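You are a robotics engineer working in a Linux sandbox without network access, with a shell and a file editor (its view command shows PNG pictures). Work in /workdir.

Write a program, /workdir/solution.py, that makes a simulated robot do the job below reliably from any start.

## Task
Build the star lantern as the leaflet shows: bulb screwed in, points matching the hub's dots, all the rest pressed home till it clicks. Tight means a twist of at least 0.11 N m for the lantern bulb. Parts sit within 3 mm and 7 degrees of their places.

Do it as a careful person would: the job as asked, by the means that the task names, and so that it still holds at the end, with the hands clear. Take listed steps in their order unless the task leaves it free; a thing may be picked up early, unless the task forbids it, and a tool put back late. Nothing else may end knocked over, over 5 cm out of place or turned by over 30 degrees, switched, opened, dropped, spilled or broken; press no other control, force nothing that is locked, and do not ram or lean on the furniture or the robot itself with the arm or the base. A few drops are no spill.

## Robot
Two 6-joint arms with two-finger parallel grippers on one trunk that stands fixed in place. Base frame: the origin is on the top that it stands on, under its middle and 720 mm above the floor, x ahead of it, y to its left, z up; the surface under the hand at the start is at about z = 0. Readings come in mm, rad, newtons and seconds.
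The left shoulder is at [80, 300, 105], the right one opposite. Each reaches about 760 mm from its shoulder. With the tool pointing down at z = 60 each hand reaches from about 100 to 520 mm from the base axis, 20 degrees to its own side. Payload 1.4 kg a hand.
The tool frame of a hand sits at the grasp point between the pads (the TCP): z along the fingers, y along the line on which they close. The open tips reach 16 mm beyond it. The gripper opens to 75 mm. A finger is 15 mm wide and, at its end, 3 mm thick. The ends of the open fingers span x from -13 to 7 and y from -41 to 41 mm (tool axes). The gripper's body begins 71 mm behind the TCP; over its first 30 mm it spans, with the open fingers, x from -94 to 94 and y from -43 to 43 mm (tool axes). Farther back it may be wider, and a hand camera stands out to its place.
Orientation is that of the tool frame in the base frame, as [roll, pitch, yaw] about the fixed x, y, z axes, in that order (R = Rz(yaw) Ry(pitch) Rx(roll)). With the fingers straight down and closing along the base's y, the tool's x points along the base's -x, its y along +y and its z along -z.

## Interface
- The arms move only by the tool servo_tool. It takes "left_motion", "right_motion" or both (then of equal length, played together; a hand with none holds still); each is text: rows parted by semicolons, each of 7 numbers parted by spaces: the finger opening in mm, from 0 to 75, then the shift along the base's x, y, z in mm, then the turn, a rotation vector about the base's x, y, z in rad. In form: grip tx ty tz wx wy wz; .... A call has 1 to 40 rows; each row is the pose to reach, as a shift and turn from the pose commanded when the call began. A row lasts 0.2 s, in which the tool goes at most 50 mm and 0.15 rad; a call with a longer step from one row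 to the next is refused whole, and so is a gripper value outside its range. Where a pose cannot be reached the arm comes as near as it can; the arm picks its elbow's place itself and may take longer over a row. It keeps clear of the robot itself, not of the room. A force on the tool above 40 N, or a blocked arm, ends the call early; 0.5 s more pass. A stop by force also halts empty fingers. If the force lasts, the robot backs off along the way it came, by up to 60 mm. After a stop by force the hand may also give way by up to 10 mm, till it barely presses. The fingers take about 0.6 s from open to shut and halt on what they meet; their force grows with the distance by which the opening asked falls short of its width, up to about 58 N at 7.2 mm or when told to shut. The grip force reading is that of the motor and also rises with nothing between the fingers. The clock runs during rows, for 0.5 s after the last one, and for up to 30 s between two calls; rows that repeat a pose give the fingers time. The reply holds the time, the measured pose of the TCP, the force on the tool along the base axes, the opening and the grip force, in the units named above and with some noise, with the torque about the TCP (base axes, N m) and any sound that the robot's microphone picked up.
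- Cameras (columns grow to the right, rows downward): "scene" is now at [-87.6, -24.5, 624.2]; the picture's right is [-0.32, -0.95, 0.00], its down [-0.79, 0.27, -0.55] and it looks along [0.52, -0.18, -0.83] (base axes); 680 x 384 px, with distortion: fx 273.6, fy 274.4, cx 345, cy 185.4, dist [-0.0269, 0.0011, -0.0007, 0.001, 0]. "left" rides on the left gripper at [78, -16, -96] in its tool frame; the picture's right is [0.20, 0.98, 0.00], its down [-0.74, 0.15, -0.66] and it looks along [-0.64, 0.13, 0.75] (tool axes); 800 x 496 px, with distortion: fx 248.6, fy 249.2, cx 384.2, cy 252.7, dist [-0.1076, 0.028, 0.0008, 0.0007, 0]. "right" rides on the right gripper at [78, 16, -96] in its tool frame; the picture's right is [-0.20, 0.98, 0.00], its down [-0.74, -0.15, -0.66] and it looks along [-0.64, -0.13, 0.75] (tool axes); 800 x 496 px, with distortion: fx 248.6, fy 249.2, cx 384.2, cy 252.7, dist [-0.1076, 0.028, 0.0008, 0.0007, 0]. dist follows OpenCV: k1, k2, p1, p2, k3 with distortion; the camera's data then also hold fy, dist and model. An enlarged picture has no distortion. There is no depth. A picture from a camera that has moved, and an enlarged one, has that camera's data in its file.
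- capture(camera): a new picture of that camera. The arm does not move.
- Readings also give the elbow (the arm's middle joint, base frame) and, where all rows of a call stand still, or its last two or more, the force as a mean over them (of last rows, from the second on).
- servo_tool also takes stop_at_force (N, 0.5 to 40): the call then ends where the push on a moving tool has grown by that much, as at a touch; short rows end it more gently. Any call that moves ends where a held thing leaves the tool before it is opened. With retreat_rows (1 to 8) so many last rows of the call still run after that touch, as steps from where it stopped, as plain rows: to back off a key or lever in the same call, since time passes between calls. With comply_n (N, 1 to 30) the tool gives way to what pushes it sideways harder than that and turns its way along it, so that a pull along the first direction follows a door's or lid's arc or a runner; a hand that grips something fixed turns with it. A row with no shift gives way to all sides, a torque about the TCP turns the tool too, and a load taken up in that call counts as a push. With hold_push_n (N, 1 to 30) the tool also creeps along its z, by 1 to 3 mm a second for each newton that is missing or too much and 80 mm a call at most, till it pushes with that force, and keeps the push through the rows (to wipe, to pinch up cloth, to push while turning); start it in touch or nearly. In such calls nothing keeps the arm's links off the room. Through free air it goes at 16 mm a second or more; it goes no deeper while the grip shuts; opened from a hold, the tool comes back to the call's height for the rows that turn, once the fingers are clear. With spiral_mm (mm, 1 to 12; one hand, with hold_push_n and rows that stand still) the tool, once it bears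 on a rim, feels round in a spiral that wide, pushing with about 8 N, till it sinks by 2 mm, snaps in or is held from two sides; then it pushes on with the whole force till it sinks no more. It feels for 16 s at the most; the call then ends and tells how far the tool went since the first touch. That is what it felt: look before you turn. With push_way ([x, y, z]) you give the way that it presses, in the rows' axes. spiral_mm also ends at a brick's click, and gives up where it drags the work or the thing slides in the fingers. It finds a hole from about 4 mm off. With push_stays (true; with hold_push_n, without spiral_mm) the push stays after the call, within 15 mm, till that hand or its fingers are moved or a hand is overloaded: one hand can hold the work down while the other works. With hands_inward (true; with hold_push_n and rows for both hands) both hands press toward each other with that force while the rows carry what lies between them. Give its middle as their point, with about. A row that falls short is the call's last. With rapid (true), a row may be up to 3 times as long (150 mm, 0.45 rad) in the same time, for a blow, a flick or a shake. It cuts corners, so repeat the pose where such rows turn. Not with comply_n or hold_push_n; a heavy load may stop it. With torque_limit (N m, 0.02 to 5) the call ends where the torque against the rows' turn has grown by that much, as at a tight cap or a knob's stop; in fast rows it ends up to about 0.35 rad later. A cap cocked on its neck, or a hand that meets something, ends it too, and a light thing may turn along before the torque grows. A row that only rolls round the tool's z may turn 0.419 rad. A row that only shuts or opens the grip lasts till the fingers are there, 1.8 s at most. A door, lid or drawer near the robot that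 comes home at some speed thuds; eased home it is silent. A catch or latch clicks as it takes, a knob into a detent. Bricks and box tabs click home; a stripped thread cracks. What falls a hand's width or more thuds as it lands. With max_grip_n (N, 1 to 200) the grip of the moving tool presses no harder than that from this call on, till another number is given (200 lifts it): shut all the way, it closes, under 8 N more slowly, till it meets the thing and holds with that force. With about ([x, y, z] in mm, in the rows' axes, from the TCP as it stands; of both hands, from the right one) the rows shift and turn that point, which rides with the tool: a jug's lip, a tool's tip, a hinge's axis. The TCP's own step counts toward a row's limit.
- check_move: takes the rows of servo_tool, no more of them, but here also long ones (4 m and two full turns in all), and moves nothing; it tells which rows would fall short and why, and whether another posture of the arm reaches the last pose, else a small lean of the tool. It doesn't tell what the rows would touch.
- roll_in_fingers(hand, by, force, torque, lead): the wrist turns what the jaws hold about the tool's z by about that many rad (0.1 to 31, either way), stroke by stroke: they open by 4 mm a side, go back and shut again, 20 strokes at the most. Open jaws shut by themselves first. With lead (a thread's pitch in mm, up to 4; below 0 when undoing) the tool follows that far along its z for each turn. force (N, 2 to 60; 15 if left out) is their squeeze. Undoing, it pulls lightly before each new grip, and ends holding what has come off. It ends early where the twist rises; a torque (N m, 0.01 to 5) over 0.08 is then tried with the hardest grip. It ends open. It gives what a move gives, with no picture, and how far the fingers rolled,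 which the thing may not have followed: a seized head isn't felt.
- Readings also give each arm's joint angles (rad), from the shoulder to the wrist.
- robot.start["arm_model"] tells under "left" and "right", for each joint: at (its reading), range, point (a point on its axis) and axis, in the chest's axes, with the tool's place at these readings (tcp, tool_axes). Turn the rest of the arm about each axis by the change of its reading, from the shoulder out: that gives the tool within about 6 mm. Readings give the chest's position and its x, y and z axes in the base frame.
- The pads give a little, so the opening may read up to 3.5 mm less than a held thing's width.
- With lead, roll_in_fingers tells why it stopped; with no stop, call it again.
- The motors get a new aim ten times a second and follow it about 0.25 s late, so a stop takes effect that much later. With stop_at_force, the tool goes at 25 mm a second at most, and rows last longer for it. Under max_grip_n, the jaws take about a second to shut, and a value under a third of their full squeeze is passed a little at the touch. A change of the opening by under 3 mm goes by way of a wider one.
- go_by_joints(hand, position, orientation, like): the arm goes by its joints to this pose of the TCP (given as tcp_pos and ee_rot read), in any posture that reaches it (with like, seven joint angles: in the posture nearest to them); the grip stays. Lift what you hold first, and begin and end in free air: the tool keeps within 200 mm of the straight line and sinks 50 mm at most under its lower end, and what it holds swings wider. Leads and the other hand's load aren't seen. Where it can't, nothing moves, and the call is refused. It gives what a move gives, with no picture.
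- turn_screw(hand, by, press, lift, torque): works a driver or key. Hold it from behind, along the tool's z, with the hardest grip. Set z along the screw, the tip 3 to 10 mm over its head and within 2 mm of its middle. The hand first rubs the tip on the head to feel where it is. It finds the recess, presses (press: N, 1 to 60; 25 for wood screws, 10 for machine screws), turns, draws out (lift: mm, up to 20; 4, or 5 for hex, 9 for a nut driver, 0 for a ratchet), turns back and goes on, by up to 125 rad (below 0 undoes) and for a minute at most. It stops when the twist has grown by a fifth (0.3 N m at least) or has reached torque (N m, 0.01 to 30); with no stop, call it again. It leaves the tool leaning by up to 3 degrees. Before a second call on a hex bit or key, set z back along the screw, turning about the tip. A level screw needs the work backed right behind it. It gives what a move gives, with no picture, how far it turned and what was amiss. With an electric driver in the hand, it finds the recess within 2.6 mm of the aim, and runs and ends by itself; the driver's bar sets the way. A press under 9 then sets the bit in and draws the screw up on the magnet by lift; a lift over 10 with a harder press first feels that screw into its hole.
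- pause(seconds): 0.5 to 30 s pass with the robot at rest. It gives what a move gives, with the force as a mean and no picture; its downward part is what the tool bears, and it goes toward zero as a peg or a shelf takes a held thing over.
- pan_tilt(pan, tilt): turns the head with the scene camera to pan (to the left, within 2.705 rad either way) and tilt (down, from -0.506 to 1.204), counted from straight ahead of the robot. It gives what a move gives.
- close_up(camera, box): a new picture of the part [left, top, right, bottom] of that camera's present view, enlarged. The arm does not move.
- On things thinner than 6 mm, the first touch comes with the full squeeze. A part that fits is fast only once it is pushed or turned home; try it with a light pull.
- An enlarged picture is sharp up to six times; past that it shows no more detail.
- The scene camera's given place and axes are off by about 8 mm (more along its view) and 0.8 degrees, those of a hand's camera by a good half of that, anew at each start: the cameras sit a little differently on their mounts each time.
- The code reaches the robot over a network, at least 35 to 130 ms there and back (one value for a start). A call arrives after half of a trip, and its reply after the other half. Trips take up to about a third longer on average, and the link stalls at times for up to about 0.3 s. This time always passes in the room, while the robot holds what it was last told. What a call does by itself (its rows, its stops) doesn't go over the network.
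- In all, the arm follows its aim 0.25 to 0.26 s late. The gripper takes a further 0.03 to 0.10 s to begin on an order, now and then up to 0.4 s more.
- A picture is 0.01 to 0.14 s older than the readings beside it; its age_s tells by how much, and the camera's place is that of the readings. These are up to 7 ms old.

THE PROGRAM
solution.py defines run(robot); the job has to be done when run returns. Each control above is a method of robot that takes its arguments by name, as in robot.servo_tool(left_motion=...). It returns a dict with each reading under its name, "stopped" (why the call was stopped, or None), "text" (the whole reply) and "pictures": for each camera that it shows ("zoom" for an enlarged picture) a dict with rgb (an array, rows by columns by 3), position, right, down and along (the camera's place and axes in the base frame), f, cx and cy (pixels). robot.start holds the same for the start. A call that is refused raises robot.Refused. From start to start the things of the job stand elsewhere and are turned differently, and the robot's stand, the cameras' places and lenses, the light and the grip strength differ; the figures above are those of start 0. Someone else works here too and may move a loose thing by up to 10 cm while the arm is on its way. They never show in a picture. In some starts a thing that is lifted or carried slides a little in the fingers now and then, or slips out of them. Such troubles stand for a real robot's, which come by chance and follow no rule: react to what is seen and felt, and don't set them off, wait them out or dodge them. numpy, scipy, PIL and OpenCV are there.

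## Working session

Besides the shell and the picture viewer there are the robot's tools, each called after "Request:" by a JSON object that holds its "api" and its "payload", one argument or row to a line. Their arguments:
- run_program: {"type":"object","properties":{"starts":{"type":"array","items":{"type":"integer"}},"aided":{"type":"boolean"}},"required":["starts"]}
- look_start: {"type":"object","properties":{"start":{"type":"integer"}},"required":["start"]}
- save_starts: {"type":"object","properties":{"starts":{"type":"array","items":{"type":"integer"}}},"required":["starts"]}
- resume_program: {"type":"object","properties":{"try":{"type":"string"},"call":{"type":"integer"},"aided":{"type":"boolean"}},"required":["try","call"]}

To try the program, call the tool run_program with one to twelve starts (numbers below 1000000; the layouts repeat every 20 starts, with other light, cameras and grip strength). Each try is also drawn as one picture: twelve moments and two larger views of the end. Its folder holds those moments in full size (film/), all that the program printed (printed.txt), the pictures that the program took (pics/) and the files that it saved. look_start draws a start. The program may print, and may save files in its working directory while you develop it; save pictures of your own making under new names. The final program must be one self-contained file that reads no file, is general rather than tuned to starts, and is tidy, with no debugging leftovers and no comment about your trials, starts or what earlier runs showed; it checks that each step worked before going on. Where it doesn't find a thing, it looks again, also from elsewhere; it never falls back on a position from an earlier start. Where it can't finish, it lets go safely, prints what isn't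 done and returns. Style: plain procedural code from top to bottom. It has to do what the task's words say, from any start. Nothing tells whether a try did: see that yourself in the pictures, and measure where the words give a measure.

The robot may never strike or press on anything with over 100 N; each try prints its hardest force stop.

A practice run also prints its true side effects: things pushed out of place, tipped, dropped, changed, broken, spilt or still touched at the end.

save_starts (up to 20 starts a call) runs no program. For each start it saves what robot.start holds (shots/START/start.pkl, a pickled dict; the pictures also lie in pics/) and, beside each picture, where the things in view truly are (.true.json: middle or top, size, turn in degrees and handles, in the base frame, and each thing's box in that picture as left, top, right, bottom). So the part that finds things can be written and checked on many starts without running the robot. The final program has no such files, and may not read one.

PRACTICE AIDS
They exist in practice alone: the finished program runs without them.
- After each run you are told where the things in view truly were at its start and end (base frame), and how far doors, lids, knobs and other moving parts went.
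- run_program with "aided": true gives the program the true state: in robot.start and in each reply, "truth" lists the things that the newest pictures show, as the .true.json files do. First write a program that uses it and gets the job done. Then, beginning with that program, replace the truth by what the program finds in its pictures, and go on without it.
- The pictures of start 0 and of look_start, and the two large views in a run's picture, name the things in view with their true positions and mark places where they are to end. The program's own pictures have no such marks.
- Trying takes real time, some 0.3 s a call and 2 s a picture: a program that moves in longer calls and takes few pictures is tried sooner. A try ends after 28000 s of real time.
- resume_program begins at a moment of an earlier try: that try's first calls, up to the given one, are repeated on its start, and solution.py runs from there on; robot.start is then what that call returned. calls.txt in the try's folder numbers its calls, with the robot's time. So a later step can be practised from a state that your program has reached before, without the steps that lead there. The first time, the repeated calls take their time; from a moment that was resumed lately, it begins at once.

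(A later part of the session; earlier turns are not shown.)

```bash
cd /workdir/dev; cat d_arm.py hooks.py build.py
```

```text
from b_kit import *
from c_vis import *
# ---------------------------------------------------------------- the arms

HANDS = ("left", "right")
MIRROR = {"left": -1, "right": 1}
LOWEST = np.array([-2.0, -1.0, 0.55, -1.535, 0.3, -2.059])
HIGHEST = np.array([2.0, 2.059, 3.0, 1.535, 2.84, 2.059])
UPPER_ARM, FOREARM, WRIST_LINK, ELBOW_BEND = 264.0, 252.24, 74.1, 0.2402
WRIST_TO_TOOL = np.array([44.0, 0.0, 166.2])
STIFFNESS = np.array([80.0, 80.0, 80.0, 10.0, 10.0, 10.0])
FRICTION_LAG = np.array([4.0, 13.0, 8.0, 8.0, 7.5, 5.0]) * 1e-3
DOWN = np.diag([-1.0, 1.0, -1.0, 1.0])


def shoulder(hand):
    return np.array([60.0, -300.0 * MIRROR[hand], 105.1])


def tool_at(hand, q):
    pitch = q[1] + q[2] + q[3]
    bends = np.array([q[1], q[1] + q[2] - ELBOW_BEND, pitch])
    links = np.array([UPPER_ARM, FOREARM, WRIST_LINK])
    q = np.degrees(q)
    return (shift(*shoulder(hand)) @ spin("z", q[0]) @ shift(20 + links @ np.sin(bends), 0, links @ np.cos(bends)) @
            spin("y", math.degrees(pitch)) @ spin("x", MIRROR[hand] * (q[4] - 90)) @ spin("z", MIRROR[hand] * q[5]) @
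            shift(*WRIST_TO_TOOL))


def joints_for(hand, T):
    """The joint angles that put the tool at T (one pose or many); not numbers beyond the arm's length."""
    x, y, z = (T[..., :3, 3] - T[..., :3, :3] @ WRIST_TO_TOOL - shoulder(hand)).T
    swing = np.arctan2(y, x)
    aside = np.cos(swing) * T[..., 1, :3].T - np.sin(swing) * T[..., 0, :3].T
    pitch = np.arctan2(np.cos(swing) * T[..., 0, 2] + np.sin(swing) * T[..., 1, 2], T[..., 2, 2]) % (2 * np.pi)
    out, up = np.hypot(x, y) - 20 - WRIST_LINK * np.sin(pitch), z - WRIST_LINK * np.cos(pitch)
    cosine = (out * out + up * up - UPPER_ARM ** 2 - FOREARM ** 2) / (2 * UPPER_ARM * FOREARM)
    elbow = np.arccos(np.where(np.abs(cosine) <= 1, cosine, np.nan))
    lift = np.arctan2(out, up) - np.arctan2(FOREARM * np.sin(elbow), UPPER_ARM + FOREARM * np.cos(elbow))
    return np.array([swing, lift, elbow + ELBOW_BEND, pitch - lift - elbow - ELBOW_BEND,
                     np.pi / 2 - MIRROR[hand] * np.arcsin(np.clip(aside[2], -1, 1)), MIRROR[hand] * np.arctan2(aside[0], aside[1])]).T


def joint_room(q):
    """How far the nearest joint is from its limit; below 0 where the arm can't get there."""
    return np.fmax(np.minimum(q - LOWEST, HIGHEST - q).min(-1), -1.0)


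def jacobian(hand, q, point):
    """How a point that rides with the tool (tool's frame) shifts, and the tool turns, per rad of each joint."""
    T = tool_at(hand, q)
    columns = []
    for step in np.eye(6) * 1e-5:
        U = tool_at(hand, q + step)
        W = U[:3, :3] @ T[:3, :3].T
        columns.append(np.r_[apply(U, point) - apply(T, point), W[2, 1], W[0, 2], W[1, 0]] / 1e-5)
    return np.array(columns).T


# ---------------------------------------------------------------- calibration
# One vector holds what differs from the readings: for each arm its joints' offsets, their sag under weight and its
# camera's seat; the scene camera's seat; and the hub's x, y and yaw. Every sight of the hub refines it.

OFFSET = {"left": slice(0, 6), "right": slice(16, 22)}
SAG = {"left": slice(6, 10), "right": slice(22, 26)}
SEAT = {"left": slice(10, 16), "right": slice(26, 32), "scene": slice(32, 38)}
HUB_PLACE = slice(38, 41)


def first_doubts():
    arm = np.r_[np.radians([1.5, 2, 2, 3, 3, 3]), np.radians([1, 1, 1.5, 1.5]), 5, 5, 6, np.radians([0.5] * 3)]
    return np.diag(np.r_[arm, arm, 6, 6, 10, np.radians([0.7] * 3), 30, 30, 0.1] ** 2)


def joint_errors(hand, q, cal):
    _, lift, elbow, wrist, side, _ = q.T
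    forearm, pitch = np.sin(lift + elbow - ELBOW_BEND), np.sin(lift + elbow + wrist)
    levers = np.array([np.sin(lift) + 0.7 * forearm + 0.3 * pitch, forearm + 0.4 * pitch, pitch, -np.cos(side)]).T
    return cal[OFFSET[hand]] + (cal[SAG[hand]] * levers) @ np.eye(6)[1:5]


def true_tool(hand, q, cal):
    return tool_at(hand, q + joint_errors(hand, q, cal))


def true_joints(hand, T, cal):
    """The readings at which the tool truly is at T."""
    q = joints_for(hand, T)
    return q - joint_errors(hand, q - cal[OFFSET[hand]], cal)


def hub_pose(cal):
    x, y, yaw = cal[HUB_PLACE]
    return shift(x, y, BOARD_TOP) @ spin("z", math.degrees(yaw))


def camera_pose(view, cal):
    seat = frame(cal[SEAT[view["camera"]]][:3], cal[SEAT[view["camera"]]][3:])
    if view["camera"] == "scene":
        return view["given"] @ seat
    return true_tool(view["camera"], view["joints"], cal) @ view["mount"] @ seat


def learn(job, view, expected, seen, known, play):
    """Refines the calibration by a pose that was seen in a view. expected gives that pose for a calibration, known is
    the picture's information, and play tells whether the joints' backlash lies in between."""
    def miss(cal):
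        off = inv(seen) @ expected(cal)
        return np.r_[off[:3, 3], turn_of(off)]

    cal = job["cal"]
    for _ in range(2):
        here = miss(cal)
        J = np.array([(miss(cal + step) - here) / 1e-5 for step in np.eye(len(cal)) * 1e-5]).T
        noise = np.linalg.inv(known + spread(50, 30)) + np.linalg.inv(spread(0.3, 0.1))
        if play:
            noise += J[:, OFFSET[view["camera"]]] @ J[:, OFFSET[view["camera"]]].T * 0.003 ** 2
        gain = job["doubts"] @ J.T @ np.linalg.inv(J @ job["doubts"] @ J.T + noise)
        cal = job["cal"] - gain @ (here + J @ (job["cal"] - cal))
    job["cal"], job["doubts"] = cal, job["doubts"] - gain @ J @ job["doubts"]
    view["pose"] = camera_pose(view, cal)


def learn_from_hub(job, view, seen, known):
    learn(job, view, lambda cal: inv(camera_pose(view, cal)) @ hub_pose(cal), seen, known, view["camera"] != "scene")


# ---------------------------------------------------------------- moving

def read_pose(reading, hand):
    T = shift(*reading[hand + "_tcp_pos"])
    T[:3, :3] = Rotation.from_euler("xyz", reading[hand + "_ee_rot"]).as_matrix()
    return T


def joints(job, hand):
    return joints_for(hand, read_pose(job["reading"], hand))


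def tool(job, hand):
    return true_tool(hand, joints(job, hand), job["cal"])


def gap(job, hand):
    return job["reading"][hand + "_finger_gap"]


def listen(job, reply):
    job["clicks"] += any(line.startswith("heard") and ("snap" in line or "click" in line) for line in reply["text"].splitlines())
    dbg_reading(job, reply)
    return reply


def take_reading(job, reading):
    job["reading"] = listen(job, reading)
    return reading


def play_rows(job, hand, aims, grip=None, **options):
    """Commands a row of joint aims, and tells whether it ran to its end. The commanded pose is kept as its lead over
    the readings."""
    arm = job[hand]
    grips = np.broadcast_to(np.clip(arm["grip"] if grip is None else grip, 0, 75), len(aims))
    before = joints(job, hand)
    origin = tool_at(hand, before + arm["lead"])
    rows = []
    for aim, opening in zip(aims, grips):
        T = tool_at(hand, aim)
        rows.append(" ".join("%.4f" % v for v in (opening, *(T[:3, 3] - origin[:3, 3]), *turn_of(T @ inv(origin)))))
    try:
        reading = take_reading(job, job["robot"].servo_tool(**{hand + "_motion": ";".join(rows)}, **options))
    except job["robot"].Refused:
        dbg_note("REFUSED", rows)
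        return False
    whole = not reading["stopped"] and "out of reach" not in reading["text"]
    arm["grip"] = float(grips[-1])
    arm["lead"] = aims[-1] - joints(job, hand) if whole else np.zeros(6)
    return whole


def play_path(job, hand, aims, grip=None):
    """Commands any number of joint aims, in calls that turn the tool by less than half a turn."""
    poses = [tool_at(hand, q) for q in aims]
    turn = sum(norm(turn_of(b @ inv(a))) for a, b in zip(poses, poses[1:]))
    pieces = np.array_split(aims, math.ceil(len(aims) / (40 if turn < 2.7 else 20)))
    return all(play_rows(job, hand, piece, grip) for piece in pieces)


def glide(job, hand, path, grip=None, mm=45.0, rad=0.13, ease=True):
    """Moves through free air along a path of joint angles, each joint led by what its friction holds it back. If
    something else holds the arm back, it stops leaning on that and gives False."""
    arm = job[hand]
    start = joints(job, hand)
    fine = np.vstack([np.linspace(a, b, 2 + int(np.abs(b - a).max() / 0.02))[1:] for a, b in zip([start, *path], path)])
    leads, lead, last = [], np.clip(arm["lead"], -1.3 * FRICTION_LAG, 1.3 * FRICTION_LAG), start
    for q in fine:
        lead = np.where(np.abs(q - last) > 2e-4 + 0.04 * np.abs(q - last).max(), np.sign(q - last) * FRICTION_LAG, lead)
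        leads.append(lead)
        last = q
    aims = np.vstack([start + arm["lead"], fine + leads])
    poses = np.array([tool_at(hand, q) for q in aims])
    turns = np.arccos(np.clip((np.einsum("ijk,ijk->i", poses[1:, :3, :3], poses[:-1, :3, :3]) - 1) / 2, -1, 1))
    paces = [np.linalg.norm(np.diff(poses[:, :3, 3], axis=0), axis=1) / mm, turns / rad, np.abs(np.diff(aims, axis=0)).max(1) / 0.16]
    clock = np.r_[0, np.cumsum(np.max(paces, 0) + 1e-9)]
    ticks = np.linspace(0, clock[-1], 1 + math.ceil(clock[-1]))[1:]
    if ease and clock[-1] > 0.5:
        ticks = np.r_[ticks[:-1], clock[-1] - 0.25 * ticks[0], clock[-1]]
    if not play_path(job, hand, np.array([np.interp(ticks, clock, aims[:, j]) for j in range(6)]).T, grip):
        return False
    held_back = norm(turn_of(poses[-1] @ inv(read_pose(job["reading"], hand)))) > 0.09
    if held_back:
        dbg_note("HELD BACK", (joints(job, hand) - aims[-1]).round(3), aims[-1].round(2))
        play_path(job, hand, np.linspace(aims[-1], joints(job, hand), 4)[1:])
    went = joints(job, hand) - start
    trust = np.where(np.abs(went) > 0.06, 0.6, 0.2 * (np.abs(went) > 0.003))
    arm["lead"] = np.clip(arm["lead"] + trust * (leads[-1] - arm["lead"]), -2.5 * FRICTION_LAG, 2.5 * FRICTION_LAG)
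    return not held_back


def line_to(job, hand, T):
    """Joint angles along the straight way from the tool's true pose to T; None if the arm can't follow it."""
    now = tool(job, hand)
    way, turn = T[:3, 3] - now[:3, 3], turn_of(T @ inv(now))
    path = [true_joints(hand, shift(*way * k) @ turned(now, turn * k, now[:3, 3]), job["cal"])
            for k in np.linspace(0, 1, 2 + int(norm(way) / 15 + norm(turn) / 0.1))[1:]]
    return path if min(map(joint_room, path)) > min(0.01, joint_room(joints(job, hand)) - 0.01) else None


def bear_on(job, hand, steps, point):
    """Moves in touch with the work. Each step gives the tool's pose, the force that a point of it (tool's frame) is to
    put on the work, and the rows that it takes. The soft joints are led by the torque of that force."""
    aims, last = [joints(job, hand) + job[hand]["lead"]], joints(job, hand)
    lag = np.clip(job[hand]["lead"], -FRICTION_LAG, FRICTION_LAG)
    for T, force, rows in steps:
        q = true_joints(hand, T, job["cal"])
        if joint_room(q) < 0.005:
            return False
        lag = np.where(np.abs(q - last) > 0.001, np.sign(q - last) * FRICTION_LAG, lag)
        aim = q + lag + jacobian(hand, q, point)[:3].T @ force / 1000 / STIFFNESS
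        step = inv(tool_at(hand, aims[-1])) @ tool_at(hand, aim)
        aims += list(np.linspace(aims[-1], aim, 1 + max(rows, math.ceil(norm(step[:3, 3]) / 35), math.ceil(norm(turn_of(step)) / 0.125)))[1:])
        last = q
    return play_path(job, hand, np.array(aims[1:]))


def set_grip(job, hand, opening, **options):
    return any(play_rows(job, hand, [joints(job, hand) + job[hand]["lead"]], opening, **options) for _ in range(3))


# ---------------------------------------------------------------- looking

def given_pose(picture):
    pose = np.eye(4)
    pose[:3] = np.c_[picture["right"], picture["down"], picture["along"], picture["position"]]
    return frame(pose[:3, 3], turn_of(pose))


def camera_now(job, camera):
    """A view without a picture: where the camera is at present."""
    view = dict(camera=camera, given=job["scene_pose"])
    if camera != "scene":
        view.update(joints=joints(job, camera), mount=job[camera]["mount"])
    view["pose"] = camera_pose(view, job["cal"])
    return view


def enlarge(job, camera, low, high):
    """A view of this box of the camera's picture, at most six times enlarged; taken again if the arm was still swaying."""
    size = np.array(job["robot"].start["pictures"][camera]["rgb"].shape[1::-1])
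    low, high = np.maximum(low, 0), np.minimum(high, size)
    if (high - low < 8).any():
        return None
    half = np.maximum(high - low, size / 6) / 2
    middle = np.clip((low + high) / 2, half, size - half)
    box = [int(v) for v in (*np.ceil(middle - half), *np.floor(middle + half))]
    for _ in range(4):
        picture = listen(job, job["robot"].close_up(camera=camera, box=box))["pictures"]["zoom"]
        if camera == "scene":
            job["scene_pose"] = given_pose(picture)
        if camera == "scene" or math.dist(picture["position"], (read_pose(job["reading"], camera) @ job[camera]["mount"])[:3, 3]) < 2.2:
            break
        dbg_skip(picture)
        take_reading(job, job["robot"].pause(seconds=0.8))
    view = dict(camera_now(job, camera), **make_view(picture, job["gains"][camera]))
    dbg_view(job, view, picture)
    return view


def look(job, camera, points, margin):
    """An enlarged view that holds the points (base frame) with a margin in mm; None if they are out of sight."""
    lens = job["robot"].start["pictures"][camera]
    local = apply(inv(camera_now(job, camera)["pose"]), np.reshape(points, (-1, 3)))
    local = local[local[:, 2] > 15]
    if not len(local):
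        return None
    flat = local[:, :2] / local[:, 2:]
    flat = np.vstack([flat + s * margin / local[:, 2:] for s in (-1, 1)])
    r2 = np.minimum((flat ** 2).sum(1, keepdims=True), 3)
    place = flat * (1 + lens["dist"][0] * r2 + lens["dist"][1] * r2 ** 2) * lens["f"] + [lens["cx"], lens["cy"]]
    return enlarge(job, camera, place.min(0), place.max(0))


def scene_view(job, place, width):
    """Turns the head to a place and takes a view that is about so many mm wide there."""
    lens = job["robot"].start["pictures"]["scene"]
    x, y, z = sight = np.asarray(place, float) - [lens["position"][0], 0, lens["position"][2]]
    take_reading(job, job["robot"].pan_tilt(pan=math.atan2(y, x), tilt=min(1.2, math.atan2(-z, math.hypot(x, y)))))
    half = np.array([0.5, 0.283]) * lens["f"] * width / norm(sight)
    return enlarge(job, "scene", [lens["cx"], lens["cy"]] - half, [lens["cx"], lens["cy"]] + half)
import os, pickle, time, traceback
np.set_printoptions(suppress=True, linewidth=200)
DBG = dict(n=0, calls=0, view=None, im=None, t0=time.time(), views=[], job=None, truth=None)
STD = ("time", "stops so far", "left_", "right_", "left joints allow", "right joints allow", "chest", "head pan", "truth")
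def dbg_note(*a):
    job = DBG["job"]
    with open("log.txt", "a") as f:
        print("[%d %.0fs p%d]" % (DBG["calls"], job["reading"]["time"] if job else 0, DBG["n"]), *a, file=f)
def dbg_reading(job, reading):
    DBG["job"] = job
    if "left_ft_force" not in reading:
        if "heard" in reading["text"]: dbg_note("TEXT(zoom)", reading["text"][:400])
        return
    extra = [l for l in reading["text"].splitlines() if l.strip() and not l.startswith(STD)]
    if extra or reading.get("stopped"):
        dbg_note("TEXT", reading.get("stopped"), " | ".join(extra)[:400], reading["left_ft_force"], reading["right_ft_force"])
def dbg_flush():
    if DBG["im"] is not None:
        os.makedirs("ov", exist_ok=True)
        im = DBG["im"]
        if DBG["last"] is not None:
            for mesh, T, covers, q in DBG["last"].values():
                L = outline(DBG["view"], mesh, T, covers, count=300)
                for u in pixels(DBG["view"], apply(T, L["spots"])):
                    cv2.circle(im, tuple(int(round(v * 8)) for v in u), 8, (255, 255, 0) if q > .4 else (0, 0, 255), -1, cv2.LINE_AA, 3)
        cv2.imwrite("ov/%03d.jpg" % DBG["n"], im, [cv2.IMWRITE_JPEG_QUALITY, 85])
        DBG["im"] = None
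def dbg_view(job, view, picture):
    dbg_flush()
    DBG.update(job=job, n=DBG["n"] + 1, view=view, im=view["rgb"][..., ::-1].copy(), last={})
    DBG["views"].append(dict({k: v for k, v in view.items() if k not in ("rgb", "tone", "maps")}, n=DBG["n"], calls=DBG["calls"], truth=DBG["truth"], state=pickle.dumps(dbg_state(job))))
def dbg_skip(picture):
    DBG["views"].append(dict(n=-1, camera="scene")); dbg_note("SWAY")
def dbg_state(job):
    return {k: ({a: b for a, b in v.items() if a not in ("pictures", "arm_model", "truth")} if k == "reading" else v) for k, v in job.items() if k != "robot"}
def dbg_fit(view, mesh, T, covers, quality):
    if view is DBG["view"]:
        key = len(mesh["points"])
        if key not in DBG["last"] or DBG["last"][key][3] < quality:
            DBG["last"][key] = mesh, T, [(m, inv(view["pose"]) @ U) for m, U in covers], quality
def dbg_save():
    pickle.dump(DBG["views"], open("views.pkl", "wb"))
def dbg_checkpoint(job, tag):
    dbg_note("CHECKPOINT", tag, "real %.0f" % (time.time() - DBG["t0"]))
    pickle.dump(dict(dbg_state(job), lens={c: dict(p, rgb=np.zeros(p["rgb"].shape[:2] + (0,), np.uint8)) for c, p in job["robot"].start["pictures"].items()}), open("state_%d.pkl" % DBG["calls"], "wb"))
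    dbg_save()
class Counting:
    def __init__(s, robot):
        s._r = robot; s.start = robot.start; s.Refused = robot.Refused
    def __getattr__(s, name):
        def call(**k):
            DBG["calls"] += 1
            r = getattr(s._r, name)(**k)
            if "truth" in r: DBG["truth"] = r["truth"]
            return r
        return call
NAME = {'red star point':'red point','yellow star point':'yellow point','green star point':'green point','lantern bulb':'bulb','short battery':'battery','locking ring':'ring','lantern dome':'dome','tassel':'tassel','hanging loop':'loop'}
def tbulb():
    t = [t for t in DBG["truth"] or [] if "bulb" in t["name"]]
    return (t[0]["centre"], t[0]["yaw"], t[0]["tilt"]) if t else None
def dbg_state_of(job, part, tag, *more):
    kind = part["kind"]
    off, turn = off_seat(job, part)
    way = more[0] if more else true_seat(job, part)[:3, 0]
    dbg_note("  >>", kind, tag, np.array([off @ way, off @ np.cross(UP, way), off[2] - JOINT[kind][0]]).round(1), turn.round(1), *(np.round(m, 2) for m in more))
def dbg_stock(job):
    for part in job["parts"]:
        dbg_note("STOCK", part["kind"], middle_of(part["kind"], pose_of(job, part)).round(), pose_of(job, part)[2, :3].round(2))
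    dbg_note("MISSING", [k for k in KEY_COLOUR if missing(job, k) > 0])
_prepare = prepare
def prepare(job):
    r = _prepare(job); dbg_stock(job); return r
_fit_step = fit_step
def fit_step(job, kind, seat):
    dbg_checkpoint(job, kind)
    t = job["reading"]["time"]
    ok = _fit_step(job, kind, seat)
    dbg_note("STEP", kind, ok, "%.0fs" % (job["reading"]["time"] - t))
    if not ok: print("FAILED", kind)
    return ok or kind == "tassel"
_run = run
def run(robot):
    try:
        robot = Counting(robot)
        (dev_run if "dev_run" in globals() else _run)(robot)
    except Exception:
        dbg_note(traceback.format_exc()); print(traceback.format_exc()[-600:])
    dbg_flush(); dbg_save(); dbg_note("END real %.0f" % (time.time() - DBG["t0"]))
import sys,re
# build.py final | build.py dev [extra.py]
src=''
for f in 'a_geo b_kit c_vis d_arm e_find f_plan g_skills g2_mount h_main'.split():
    t=open('/workdir/dev/%s.py'%f).read()
    t=re.sub(r'^from [a-h]2?_\w+ import \*\n','',t,flags=re.M)
    src+=t.strip('\n')+'\n\n\n'
if sys.argv[1]=='final':
    src=re.sub(r'^ *dbg_\w+\(.*\n','',src,flags=re.M)
else:
    src+=open('/workdir/dev/hooks.py').read()
    for f in sys.argv[2:]: src+='\n'+open(f).read()
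open('/workdir/solution.py','w').write(src.rstrip('\n')+'\n')
compile(src,'solution.py','exec')
```

```bash
cd /workdir/dev; cat e_find.py a_geo.py
```

```text
from d_arm import *
# ---------------------------------------------------------------- finding things

KEY_COLOUR = {"hub": WHITE, "dome": WHITE, "ring": GOLD, "red point": RED, "green point": GREEN, "yellow point": GOLD,
              "tassel": PINK, "loop": GOLD, "battery": BLUE, "bulb": WHITE}
BLOB_SIZE = {"hub": 36, "dome": 26, "ring": 32, "red point": 17, "green point": 17, "yellow point": 17, "tassel": 9,
             "loop": 8, "battery": 5, "bulb": 7}
WAYS = {kind: ways_to_lie(kind) for kind in MESH}


def middle_of(kind, pose):
    return apply(pose, MIDDLE[kind])


def ground_at(job, place, margin=0):
    local = apply(inv(hub_pose(job["cal"])), place)
    return BOARD_TOP * (((abs(local[..., 0] - 2) < 160 + margin) & (abs(local[..., 1]) < 380 + margin)) | (not job["hub_found"]))


def height_over_ground(job, kind, pose):
    """How high a part seems to float. Near the board's edge it gets the benefit of the doubt."""
    points = apply(pose, MESH[kind]["points"])
    least, most = [(points[:, 2] - ground_at(job, points, margin)).min() - on_stand(job, kind, middle_of(kind, pose)) for margin in (5, -5)]
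    return float(np.clip(0, least, most))


def settled(job, part):
    """A loose part's pose without the few mm by which the camera saw it above or under the ground."""
    return shift(z=-np.clip(height_over_ground(job, part["kind"], part["pose"]), -10, 5)) @ part["pose"]


def unspun(kind, old, pose):
    """A new pose of a part, without the turn about its own axis that a fit may have given a round one."""
    pose = pose.copy()
    if kind in ROUND and angle(old[:3, 2], pose[:3, 2]) < 45:
        pose[:3, :3] = frame(turn=turn_between(old[:3, 2], pose[:3, 2]))[:3, :3] @ old[:3, :3]
    return pose


def on_stand(job, kind, place):
    return 16.0 * (kind == "loop" and norm(apply(inv(hub_pose(job["cal"])), place)[:2] - [-107, -330]) < 30)


def placed_meshes(job, but=None):
    """Meshes and poses (base frame) of the hub and of the known parts that no hand holds."""
    things = [(MESH[part["kind"]], pose_of(job, part)) for part in job["parts"] if part is not but and part["state"] != "held"]
    return things + [(HUB, hub_pose(job["cal"]))] * job["hub_found"]


def pose_of(job, part):
    """A loose part's pose is kept in the base frame, a held one's in the tool's and a mounted one's in the hub's."""
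    if part["state"] == "held":
        return tool(job, part["hand"]) @ part["pose"]
    return hub_pose(job["cal"]) @ part["pose"] if part["state"] == "mounted" else part["pose"]


def robot_cover(job, view):
    """What hides things in a view: a hand camera's own fingers, or the arms in the head's picture."""
    if view["camera"] != "scene":
        return [(finger_mesh(gap(job, view["camera"])), tool(job, view["camera"]))]
    links = []
    for hand in HANDS:
        T = read_pose(job["reading"], hand)
        chain = [shoulder(hand) * [1, 1, 0], shoulder(hand), np.array(job["reading"][hand + "_elbow"]), apply(T, -WRIST_TO_TOOL),
                 apply(T, [-44, 0, -60])]
        links += [(lathe([(0, -20), (32, -10), (32, norm(b - a) + 10), (0, norm(b - a) + 20)], DARK, n=8), frame(a, turn_between(UP, b - a)))
                  for a, b in zip(chain, chain[1:])]
    return links


def covered(view, covers):
    """Which pixels of a view show one of these meshes."""
    canvas = np.zeros(view["size"][::-1], np.uint8)
    for mesh, U in covers:
        paint(view, mesh, inv(view["pose"]) @ U, 1, canvas)
    return canvas


def balance(job, view):
    """Sets a camera's gains by the dark grey board, which has to fill much of the view."""
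    if view:
        seen = cv2.blur(view["rgb"], (5, 5))[covered(view, robot_cover(job, view)) == 0].astype(float)
        low, high = np.percentile(seen.sum(1), [12, 40])
        gains = BOARD_GREY / (1 + seen[(low <= seen.sum(1)) & (seen.sum(1) <= high)].mean(0))
        job["gains"][view["camera"]] = np.clip(gains / gains.mean(), 0.8, 1.25) * np.clip(gains.mean() ** 0.8, 0.4, 2)
        dbg_note("GAINS", view["camera"], job["gains"][view["camera"]].round(2))


def refit(view, mesh, pose, mm, degrees, covers=(), reaches=(14, 7, 4), axes=np.eye(4), about=(0, 0, 0), prior=None):
    """Fits a mesh, beginning at a pose (base frame). mm and degrees tell how far its point `about` may be off that pose,
    or off the prior, along the axes."""
    to_camera = inv(view["pose"])
    prior = pose if prior is None else prior
    R = axes[:3, :3].T @ prior[:3, :3]
    A = np.block([[R, R @ np.cross(np.eye(3), about).T], [np.zeros((3, 3)), R]])
    T, quality, known = fit_pose(view, mesh, to_camera @ pose, A.T @ spread(mm, degrees) @ A, reaches,
                                 [(other, to_camera @ U) for other, U in covers], to_camera @ prior)
    dbg_fit(view, mesh, T, covers, quality)
    return view["pose"] @ T, quality, known


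def match(view, kind, poses, reach, covers=(), level=True):
    """Slides the part's coloured outline, in each of the poses, over the picture by up to reach mm.
    Gives scores and poses, the best first. With level the poses keep their height, else their distance."""
    local = apply(inv(view["pose"]), middle_of(kind, poses[0]))
    if local[2] < 20:
        return []
    step, half = RADIUS[kind] / 26, 34
    pad = math.ceil(reach / step)
    aim = frame(turn=turn_between([0, 0, 1], local))
    f = norm(local) / step
    small, wide = [dict(f=f, centre=np.full(2, n - 0.5), size=np.full(2, 2 * n)) for n in (half, half + pad)]
    grid = np.arange(2 * (half + pad)) - (half + pad - 0.5)
    path = pixels(view, apply(aim, np.stack([*np.meshgrid(grid, grid), np.full((len(grid),) * 2, f)], -1))).astype(np.float32)
    to_camera = inv(view["pose"] @ aim)
    seen = ((path >= 0) & (path < view["size"])).all(-1)
    for other, U in covers:
        seen &= paint(wide, other, to_camera @ U, 1) == 0
    mesh = MESH[kind]
    if "point" in kind:
        mesh = dict(mesh, colour=np.full(len(mesh["colour"]), KEY_COLOUR[kind]))
    maps = {colour: np.where(seen, read_at(view["maps"][colour], path), np.float32(0.3))
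            for colour in np.unique(mesh["colour"]) if colour not in (DARK, METAL)}
    results = []
    for pose in poses:
        labels = paint(small, mesh, to_camera @ pose, 1)
        rim = (cv2.dilate(labels, np.ones((7, 7), np.uint8)) > 0) & (labels == 0)
        areas = {colour: max(1, np.count_nonzero(labels == colour)) for colour in maps}
        total = sum(area ** 0.7 for area in areas.values())
        score = sum(cv2.matchTemplate(maps[colour], ((labels == colour) / area - rim / max(1, rim.sum())).astype(np.float32),
                                      cv2.TM_CCORR) * area ** 0.7 / total for colour, area in areas.items())
        row, column = np.unravel_index(score.argmax(), score.shape)
        middle, eye = middle_of(kind, pose), view["pose"][:3, 3]
        ray = apply(inv(to_camera), apply(to_camera, middle) + np.array([column - pad, row - pad, 0]) * step) - eye
        if level and ray[2] < -1:
            ray *= (middle[2] - eye[2]) / ray[2]
        results.append((float(score.max()), shift(*(eye + ray - middle)) @ pose))
    return sorted(results, key=lambda result: -result[0])


def laid_at(job, kind, place):
    """For each attitude, the poses in which a part may lie at a place."""
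    base = shift(place[0], place[1], ground_at(job, place) + on_stand(job, kind, place))
    return [[base @ way for way in ways] for ways in WAYS[kind]]


def fit_resting(job, view, kind, pose, covers, reaches=(14, 7, 4), lateral=8.0):
    """Fits a part that rests on the table or the board, and settles it there along the line of sight."""
    upright = kind in ("bulb", "battery", "tassel") and abs(pose[2, 0 if kind == "tassel" else 2]) > 0.9
    degrees = (1.5, 1.5, 20) if upright or kind == "hub" else (8, 8, 20)
    axes = np.eye(4)
    if kind == "tassel" and not upright:
        axes, degrees = spin("z", yaw_of(pose)), (25, 5, 20)
    pose, quality, known = refit(view, EDGES[kind], pose, (lateral, lateral, 2.5), degrees, covers, reaches, axes, MIDDLE[kind])
    excess = roll_of(pose) - math.copysign(TASSEL_ROLL, roll_of(pose))
    if kind == "tassel" and not upright and abs(excess) < 9:
        pose = pose @ TASSEL_AXIS @ spin("z", -0.7 * excess) @ inv(TASSEL_AXIS)
    ray = middle_of(kind, pose) - view["pose"][:3, 3]
    drop = np.clip(height_over_ground(job, kind, pose), -30, 30)
    if view["camera"] != "scene":
        drop *= 0.5 * math.exp(-(drop / 8) ** 2)
    return shift(*ray * drop / max(-ray[2], 0.3 * norm(ray))) @ pose, quality, known


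def recognise(job, view, kind, place, reach, but=None):
    """Looks for a part that lies anyhow within reach of a place. Gives how sure that is, and the pose."""
    covers = robot_cover(job, view)
    expected = [[but["pose"]]] if but and norm(middle_of(kind, but["pose"]) - place) < 1 else []
    groups = [match(view, kind, poses, reach, covers) for poses in laid_at(job, kind, place)]
    if not all(groups):
        return 0.0, None
    top, found = max((group[0] for group in groups), key=lambda guess: guess[0])
    found = middle_of(kind, found)
    if abs(ground_at(job, found) - ground_at(job, place)) > 1:
        groups += [match(view, kind, poses, 15, covers) for poses in laid_at(job, kind, found)]
    pixel = view["f"] / norm(np.asarray(place) - view["pose"][:3, 3])
    reaches = [int(np.clip(pixel * RADIUS[kind] * share, least, 30)) for share, least in ((0.2, 6), (0.1, 5), (0.03, 4))]
    near = [(mesh, U) for mesh, U in placed_meshes(job, but) if 25 < norm(U[:3, 3] - place) < 120]
    best = 0.0, None
    if kind == "battery":  # its colour alone doesn't tell which way it points
        groups.append([(score, pose @ shift(z=20) @ spin("x", 180)) for score, pose in groups[-1]])
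    for group in [match(view, kind, poses, reach, covers) for poses in expected] + groups:
        for score, pose in group[:4 if kind == "hub" else 2]:
            if score > max(0.3, top - 0.2, group[0][0] - 0.1) and norm(middle_of(kind, pose) - found) < 25:
                pose, quality, _ = fit_resting(job, view, kind, pose, covers + near, reaches)
                score = max([0.0] + [score for score, _ in match(view, kind, [pose], 1, covers)])
                sure = math.sqrt(quality * score) - 0.04 * (kind in ROUND and pose[2, 2] < 0.5)
                dbg_note("   guess", kind, "score %.2f quality %.2f sure %.2f" % (score, quality, sure), middle_of(kind, pose).round(1), pose[2, :3].round(2))
                if sure > best[0]:
                    best = sure, pose
    return best


def likely_places(job, view, kind, but=None):
    """Where the picture has unexplained patches of the part's colour and size."""
    spacing = max(2.0, BLOB_SIZE[kind] / 4)
    xs, ys = np.meshgrid(np.arange(-40, 780, spacing), np.arange(-800, 800, spacing), indexing="ij")
    grid = np.stack([xs, ys, np.full(xs.shape, 6 + MIDDLE[kind][2])], -1)
    local = apply(inv(view["pose"]), grid)
    taken = covered(view, placed_meshes(job, but) + robot_cover(job, view) + [(LEAFLET_SHEET, hub_pose(job["cal"]))] * job["hub_found"])
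    colour = view["maps"][KEY_COLOUR[kind]] * (cv2.dilate(taken, np.ones((5, 5), np.uint8)) == 0)
    path = pixels(view, local)
    inside = ((path >= 0) & (path < view["size"])).all(-1) & (local[..., 2] > 20)
    top = read_at(colour, path) * inside
    near, far = [cv2.GaussianBlur(top, (0, 0), k * BLOB_SIZE[kind] / spacing) for k in (0.7, 1.6)]
    strength = near - far
    peaks = (strength >= cv2.dilate(strength, np.ones((7, 7)))) & (strength > 0.12)
    return [place for place in grid[peaks][np.argsort(-strength[peaks])] if open_ground(job, place)][:8]


def open_ground(job, place):
    """Whether a part can lie at this place."""
    x, y, _ = apply(inv(hub_pose(job["cal"])), place)
    taken = x > FAR_WALL or abs(y) > SIDE_WALL or any(x0 + 8 < x and y0 + 8 < y < y1 - 8 for x0, y0, y1 in (LEAFLET, SHIRT))
    return not (job["hub_found"] and taken) and 55 < min(math.dist(place[:2], shoulder(hand)[:2]) for hand in HANDS) < 700


def missing(job, kind):
    return sum(step == kind for step, _ in STEPS) - sum(part["kind"] == kind for part in job["parts"])


def doubles(job, kind, place, but=None):
    """The known parts of a kind that lie so near a place that a part seen there is taken to be one of them."""
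    return [part for part in job["parts"] if part is not but and part["kind"] == kind and part["state"] != "held" and
            norm(middle_of(kind, pose_of(job, part)) - place) < np.clip(0.8 * RADIUS[kind], 22, 35)]


def find_in(job, view, kind, but=None):
    """Parts of a kind in a view that are not known yet, each checked in an enlarged picture."""
    guesses = [match(view, kind, sum(laid_at(job, kind, place), [])[::3 if kind == "tassel" else 1], 0.5 * RADIUS[kind] + 5,
                     robot_cover(job, view)) for place in likely_places(job, view, kind, but)]
    for score, pose in sorted((guess[0] for guess in guesses if guess), key=lambda guess: -guess[0])[:4]:
        place = middle_of(kind, pose)
        mirage = any(sort == kind and norm(other - place) < 15 for sort, other in job["mirages"])
        if score < 0.4 or doubles(job, kind, place, but) or (mirage and norm(place - view["pose"][:3, 3]) > 300):
            continue
        close = look(job, view["camera"], place, RADIUS[kind] + 15)
        sure, pose = recognise(job, close, kind, place, 12, but) if close else (0, None)
        if sure > 0.5 and open_ground(job, middle_of(kind, pose)) and not doubles(job, kind, middle_of(kind, pose), but):
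            yield pose


def take_stock(job, view):
    for kind in KEY_COLOUR:
        if view and missing(job, kind) > 0:
            for pose in find_in(job, view, kind):
                job["parts"].append(dict(kind=kind, pose=pose, state="loose"))
                if not missing(job, kind):
                    break
import functools
import math

import cv2
import numpy as np
from scipy.spatial.transform import Rotation

cv2.setNumThreads(1)


# ---------------------------------------------------------------- frames (4 x 4, mm and rad)

UP = np.array([0.0, 0.0, 1.0])


def frame(place=(0, 0, 0), turn=(0, 0, 0)):
    T = np.eye(4)
    T[:3, :3] = Rotation.from_rotvec(np.array(turn, float)).as_matrix()
    T[:3, 3] = place
    return T


def shift(x=0.0, y=0.0, z=0.0):
    T = np.eye(4)
    T[:3, 3] = x, y, z
    return T


def spin(axis, degrees):
    i, j = {"x": (1, 2), "y": (2, 0), "z": (0, 1)}[axis]
    c, s = math.cos(math.radians(degrees)), math.sin(math.radians(degrees))
    T = np.eye(4)
    T[i, i], T[i, j], T[j, i], T[j, j] = c, -s, s, c
    return T


def inv(T):
    U = np.eye(4)
    U[:3, :3] = T[:3, :3].T
    U[:3, 3] = -T[:3, :3].T @ T[:3, 3]
    return U


def apply(T, points):
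    return np.asarray(points, float) @ T[:3, :3].T + T[:3, 3]


def turn_of(T):
    return Rotation.from_matrix(T[:3, :3]).as_rotvec()


def norm(v):
    return float(np.linalg.norm(v))


def unit(v):
    return v / (np.linalg.norm(v, axis=-1, keepdims=True) + 1e-12)


def angle(a, b):
    return math.degrees(math.acos(np.clip(unit(np.asarray(a, float)) @ unit(np.asarray(b, float)), -1, 1)))


def yaw_of(T):
    return math.degrees(math.atan2(T[1, 0], T[0, 0]))


def wrap(degrees, period=360.0):
    return (degrees + period / 2) % period - period / 2


def turn_between(a, b):
    """The smallest turn, as a rotation vector, that takes direction a to direction b."""
    return unit(np.cross(a, b)) * math.radians(angle(a, b))


def turned(T, turn, about):
    return frame(about, turn) @ shift(*-np.asarray(about, float)) @ T


# ---------------------------------------------------------------- meshes

ANY, WHITE, GOLD, RED, GREEN, PINK, BLUE, DARK, METAL, WOOD = range(10)


def loft(rings, colours, sharp=None):
    """Quads between rings of equal length. The rings run anticlockwise about the way in which the outer skin goes."""
    rings = np.array(rings, float)
    m, n = rings.shape[:2]
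    index = np.arange(m * n).reshape(m, n)
    ahead = np.roll(index, -1, 1)
    quads = np.stack([index[:-1], ahead[:-1], ahead[1:], index[1:]], -1).reshape(-1, 4)
    face = np.arange((m - 1) * n).reshape(m - 1, n)
    across = np.stack([index[1:-1], ahead[1:-1], face[1:], face[:-1]], -1).reshape(-1, 4)
    along = np.stack([index[1:], index[:-1], face, np.roll(face, 1, 1)], -1).reshape(-1, 4)
    creases = np.isin(np.repeat(np.arange(1, m - 1), n), range(m) if sharp is None else sharp)
    return dict(points=rings.reshape(-1, 3), quads=quads, colour=np.repeat(np.broadcast_to(colours, m - 1), n),
                edges=np.vstack([across, along]), crease=np.r_[creases, np.full(len(along), n <= 6)])


def lathe(profile, colours, sharp=None, n=24, at=np.eye(4)):
    a = np.arange(n) * 2 * np.pi / n
    return loft([apply(at, np.c_[r * np.cos(a), r * np.sin(a), np.full(n, z)]) for r, z in profile], colours, sharp)


def level(outline, z):
    return np.c_[outline, np.full(len(outline), z)]


def prism(outline, low, high, colour, sharp=None):
    middle = np.broadcast_to(np.mean(outline, 0), np.shape(outline))
    return loft([level(middle, low), level(outline, low), level(outline, high), level(middle, high)], colour, sharp)


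def oblong(x0, x1, half):
    return np.array([[x0, -half], [x1, -half], [x1, half], [x0, half]], float)


def disc(x, y, z, r, colour, around):
    return lathe([(r + 0.3, z + 0.02), (r, z + 0.03), (0, z + 0.04)], [around, colour], n=12, at=shift(x, y))


def wire(a, b, r, colour):
    a, b = np.array(a, float), np.array(b, float)
    at = frame(a, turn_between([0, 0, 1], b - a))
    return lathe([(r, z) for z in np.linspace(0, norm(b - a), 2 + int(abs(b[2] - a[2]) / 3))], colour, [], 8, at)


def moved(mesh, T):
    return dict(mesh, points=apply(T, mesh["points"]))


def join(*pieces):
    points, quads, edges, p, q = [], [], [], 0, 0
    for piece in pieces:
        points.append(piece["points"])
        quads.append(piece["quads"] + p)
        edges.append(piece["edges"] + [p, p, q, q])
        p, q = p + len(piece["points"]), q + len(piece["quads"])
    return dict(points=np.vstack(points), quads=np.vstack(quads), edges=np.vstack(edges),
                colour=np.concatenate([piece["colour"] for piece in pieces]),
                crease=np.concatenate([piece["crease"] for piece in pieces]))
```

```bash
cd /workdir/dev; ls ../runs/031_start311 | head -30; grep -n "TEXT" ../runs/031_start311/log.txt | head; cat ../runs/031_start311/printed.txt | head -40
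```

```text
calls.txt
film
film.png
log.txt
ov
pics
printed.txt
solution.py
state_175.pkl
state_188.pkl
state_203.pkl
state_217.pkl
state_233.pkl
state_277.pkl
state_290.pkl
state_310.pkl
state_323.pkl
state_370.pkl
state_382.pkl
state_396.pkl
state_409.pkl
state_455.pkl
state_468.pkl
state_482.pkl
state_497.pkl
state_510.pkl
state_523.pkl
state_546.pkl
state_595.pkl
state_671.pkl
55:[71 71s p43] TEXT stopped in row 2 (right hand): the arm was blocked; the commanded pose is now the measured one the right forearm leant on something, up to 11 N | stopped in row 2 (right hand): the arm was blocked; the commanded pose is now the measured one [0.5, 0.2, 0.5] [0.6, 0.1, -0.2]
57:[72 72s p43] TEXT stopped in row 2 (right hand): the force on the tool passed its limit at 40 N (the readings are from after the stop); the commanded pose is now the measured one stopped in row 2 (right hand): the force on the tool passed its limit at 40 N (the readings are from after the stop); the commanded pose is now the measured one [0.4, 0.7, 1.0] [0.2, -3.6, 2.7]
158:[198 271s p69] TEXT None heard: snap [0.1, 0.1, 1.1] [-2.3, -1.9, 5.8]
191:[228 308s p79] TEXT None heard: snap [0.5, -0.9, -0.2] [-2.6, -2.5, 6.7]
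367:[417 551s p136] TEXT None right hand out of reach, approached as far as the arm can: row 2 (row 2: the arm would meet the robot's body; short by 4.0 mm and 0.0 rad) [2.5, 1.2, 1.5] [-0.4, -0.2, 2.0]
375:[424 558s p138] TEXT None right hand out of reach, approached as far as the arm can: row 3 (row 3: the arm would meet the robot's body; short by 6.0 mm and 0.0 rad) [2.0, 1.6, 2.0] [-0.7, -0.8, 1.2]
383:[430 564s p140] TEXT None right hand out of reach, approached as far as the arm can: row 2 (row 2: the arm would meet the robot's body; short by 7.0 mm and 0.0 rad) [0.8, 0.8, 1.1] [0.1, -1.5, 2.7]
448:[492 645s p159] TEXT None heard: snap [0.7, 1.3, 1.2] [-3.4, -1.8, 6.4]
478:[518 673s p168] TEXT None heard: snap [0.6, -0.5, 0.1] [4.2, 3.8, 4.1]
552:[585 746s p185] TEXT None heard: snap [0.7, 0.5, 0.2] [-0.4, -0.3, 3.0]
The lantern is built.
```

View /workdir/pics/a.png

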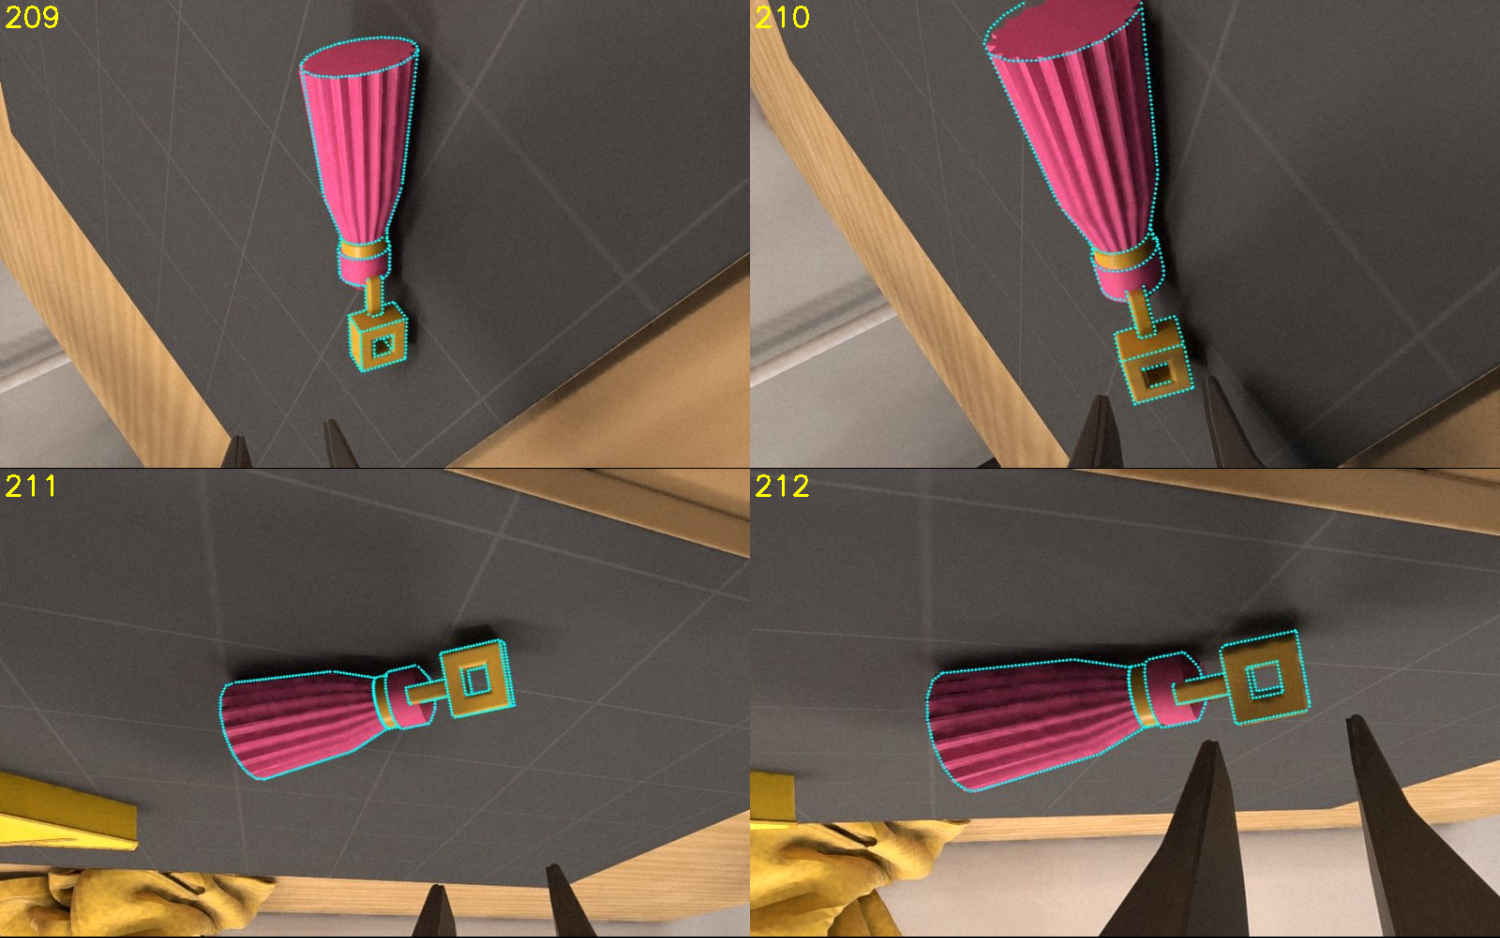

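```bash
cd /workdir/dev; grep -n "40 N" ../runs/031_start301/log.txt | cut -c1-200; awk '/p20[5-9]\]|p21[0-9]\]|p22[0-9]\]/' ../runs/031_start301/log.txt | grep -v guess | cut -c1-230 | head -70
```

```text
628:[626 875s p210] TEXT stopped in row 2 (right hand): the force on the tool passed its limit at 40 N (the readings are from after the stop); the commanded pose is now the measured one stopped in row
[606 844s p205] approach 0 quality 0.75 off [-1.9  1.4 -0. ]
[607 845s p205] gripped tassel 21.5 29.7
[609 846s p206] held tassel 0.76 [-0.8  0.3  1.7] [ 0.7 -0.1  2.1]
[611 849s p207] held tassel 0.64 [0. 0. 0.] [ 0. -0.  0.]
[613 851s p207] moved, off by [-1.1 -1.  -1.5] [-0.2  0.2 -0.3]
[619 858s p208] PLAN tassel right (13.7, 0, 180, -12) -8 12.4 True [ 296. -263.   25.] [0. 0. 1.]
[621 872s p208] late [-0.001  0.006 -0.019  0.027 -0.003  0.005]
[623 873s p209] seen from above tassel (array([ 2.3, -2.8,  0.1]), array([ 3.9, -0.2, -0.6]), -8, np.float64(10.3), np.float64(11.9))
[624 875s p209] moved, off by [ 1.4 -0.6 -0.4] [-0.2 -0.1 -0.1]
[625 875s p210] approach 15 quality 0.62 off [ 0.2 -0.2  0.5]
[626 875s p210] TEXT stopped in row 2 (right hand): the force on the tool passed its limit at 40 N (the readings are from after the stop); the commanded pose is now the measured one stopped in row 2 (right hand): the force on the 
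[628 878s p210] PLAN tassel right (13.7, 90, 0, 18) 0 13.3 True [ 296. -263.   25.] [0. 0. 1.]
[630 888s p211] seen from above tassel (array([-2. , -2.5,  2.3]), array([1.8, 0.9, 4.2]), 0, np.float64(7.7), np.float64(7.7))
[631 890s p211] moved, off by [1.  0.6 1. ] [ 0.2  0.3 -0.3]
[632 890s p212] approach 12 quality 0.63 off [0.9 0.4 1.9]
[635 892s p212] moved, off by [ 2.  -0.1  1.9] [ 0.1 -0.3 -0.3]
[636 892s p213] approach 0 quality 0.63 off [-1.   2.1  5.7]
[639 895s p213] moved, off by [1.3 1.8 4.3] [ 0.3 -0.8 -0.1]
[640 895s p214] approach 0 quality 0.65 off [0.  1.6 6.9]
[643 898s p214] moved, off by [ 1.  -1.   4.7] [-0.  -0.5 -0.3]
[644 898s p215] approach 0 quality 0.62 off [-1.3  0.8  5.9]
[646 901s p215] PLAN tassel right (13.7, 0, 180, -12) -8 9.0 True [ 296. -263.   25.] [0. 0. 1.]
[647 911s p215] late [ 0.001  0.021 -0.028  0.029  0.001  0.032]
[649 912s p216] seen from above tassel (array([-12.9,  -1.4,  -2.2]), array([ 11.1, -20.2,   1.3]), 0, np.float64(11.0), np.float64(8.4))
[649 912s p216] PLAN tassel right (13.7, 0, 180, -12) 0 11.6 True [ 296. -263.   25.] [0. 0. 1.]
[649 912s p216] no way right [ 1.44539196  0.20138081  2.32002128 -0.06941445  2.50029943 -0.8097602 ] True
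[649 912s p216] PLAN tassel right (13.7, 90, 0, 27) 0 15.8 True [ 296. -263.   25.] [0. 0. 1.]
[651 929s p217] seen from above tassel (array([-1.1, -2.7,  2.3]), array([1.6, 1. , 2.6]), 0, np.float64(11.7), np.float64(6.8))
[654 932s p217] moved, off by [-1.2 -0.2 -3. ] [-0.2  0.3  0. ]
[655 932s p218] approach 12 quality 0.66 off [-4.5 -0.8  1.8]
[658 935s p218] moved, off by [-0.9  1.4  1.6] [ 0.1 -0.3  0.2]
[659 935s p219] approach 0 quality 0.66 off [-0.7 -1.   4.3]
[662 938s p219] moved, off by [0.  1.3 3. ] [ 0.2 -0.2  0.2]
[663 938s p220] approach 0 quality 0.62 off [-0.3 -1.1  4.4]
[666 940s p220] moved, off by [0.6 2.3 3.6] [ 0.5 -0.3  0.3]
[667 940s p221] approach 0 quality 0.62 off [ 0.6 -1.2  4.8]
[668 942s p221] PLAN tassel left (22.4, -60, 0, 0) 0 16.4 False [302.  27.  18.] [0.1 0.9 0.5]
[670 957s p221] late [ 0.011  0.015 -0.027  0.019 -0.009 -0.005]
[672 958s p222] seen from above tassel (array([-9.9,  0.1, -1. ]), array([ 3.9, -2. ,  0.5]), 0, np.float64(0.2), np.float64(0.4))
[673 959s p222] moved, off by [ 0.2 -0.3 -1.2] [-0.1  0.6 -0.5]
[674 959s p223] approach 21 quality 0.68 off [ 0.  -1.  -0.8]
[675 960s p223] moved, off by [ 0.3 -0.4 -0.8] [ 0.3  0.1 -0.3]
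[676 960s p224] approach 0 quality 0.69 off [ 0.1 -0.8 -0.8]
[677 962s p224] gripped tassel 20.9 28.1
[679 963s p225] held tassel 0.70 [-0.6  0.1 -1. ] [ 0.4  0.2 -0.8]
[681 966s p226] held tassel 0.68 [ 0. -0.  0.] [-0.  0. -0.]
[682 967s p226] moved, off by [-0.4 -0.1  1.7] [-0.2  0.1 -0. ]
[687 973s p227] PLAN tassel right (13.7, 0, 180, -12) -8 10.6 True [ 296. -263.   25.] [0. 0. 1.]
[690 989s p228] seen from above tassel (array([ 5.6,  1.8, -0.7]), array([-0.8,  0.2,  0.6]), -8, np.float64(10.1), np.float64(10.1))
[691 991s p228] moved, off by [-0.1  0.6 -0.7] [-0.   0.  -0.2]
[692 991s p229] approach 16 quality 0.61 off [ 1.2 -1.5  0.5]
[695 994s p229] moved, off by [0.2 1.1 2.6] [-0.1 -0.2  0.3]
```

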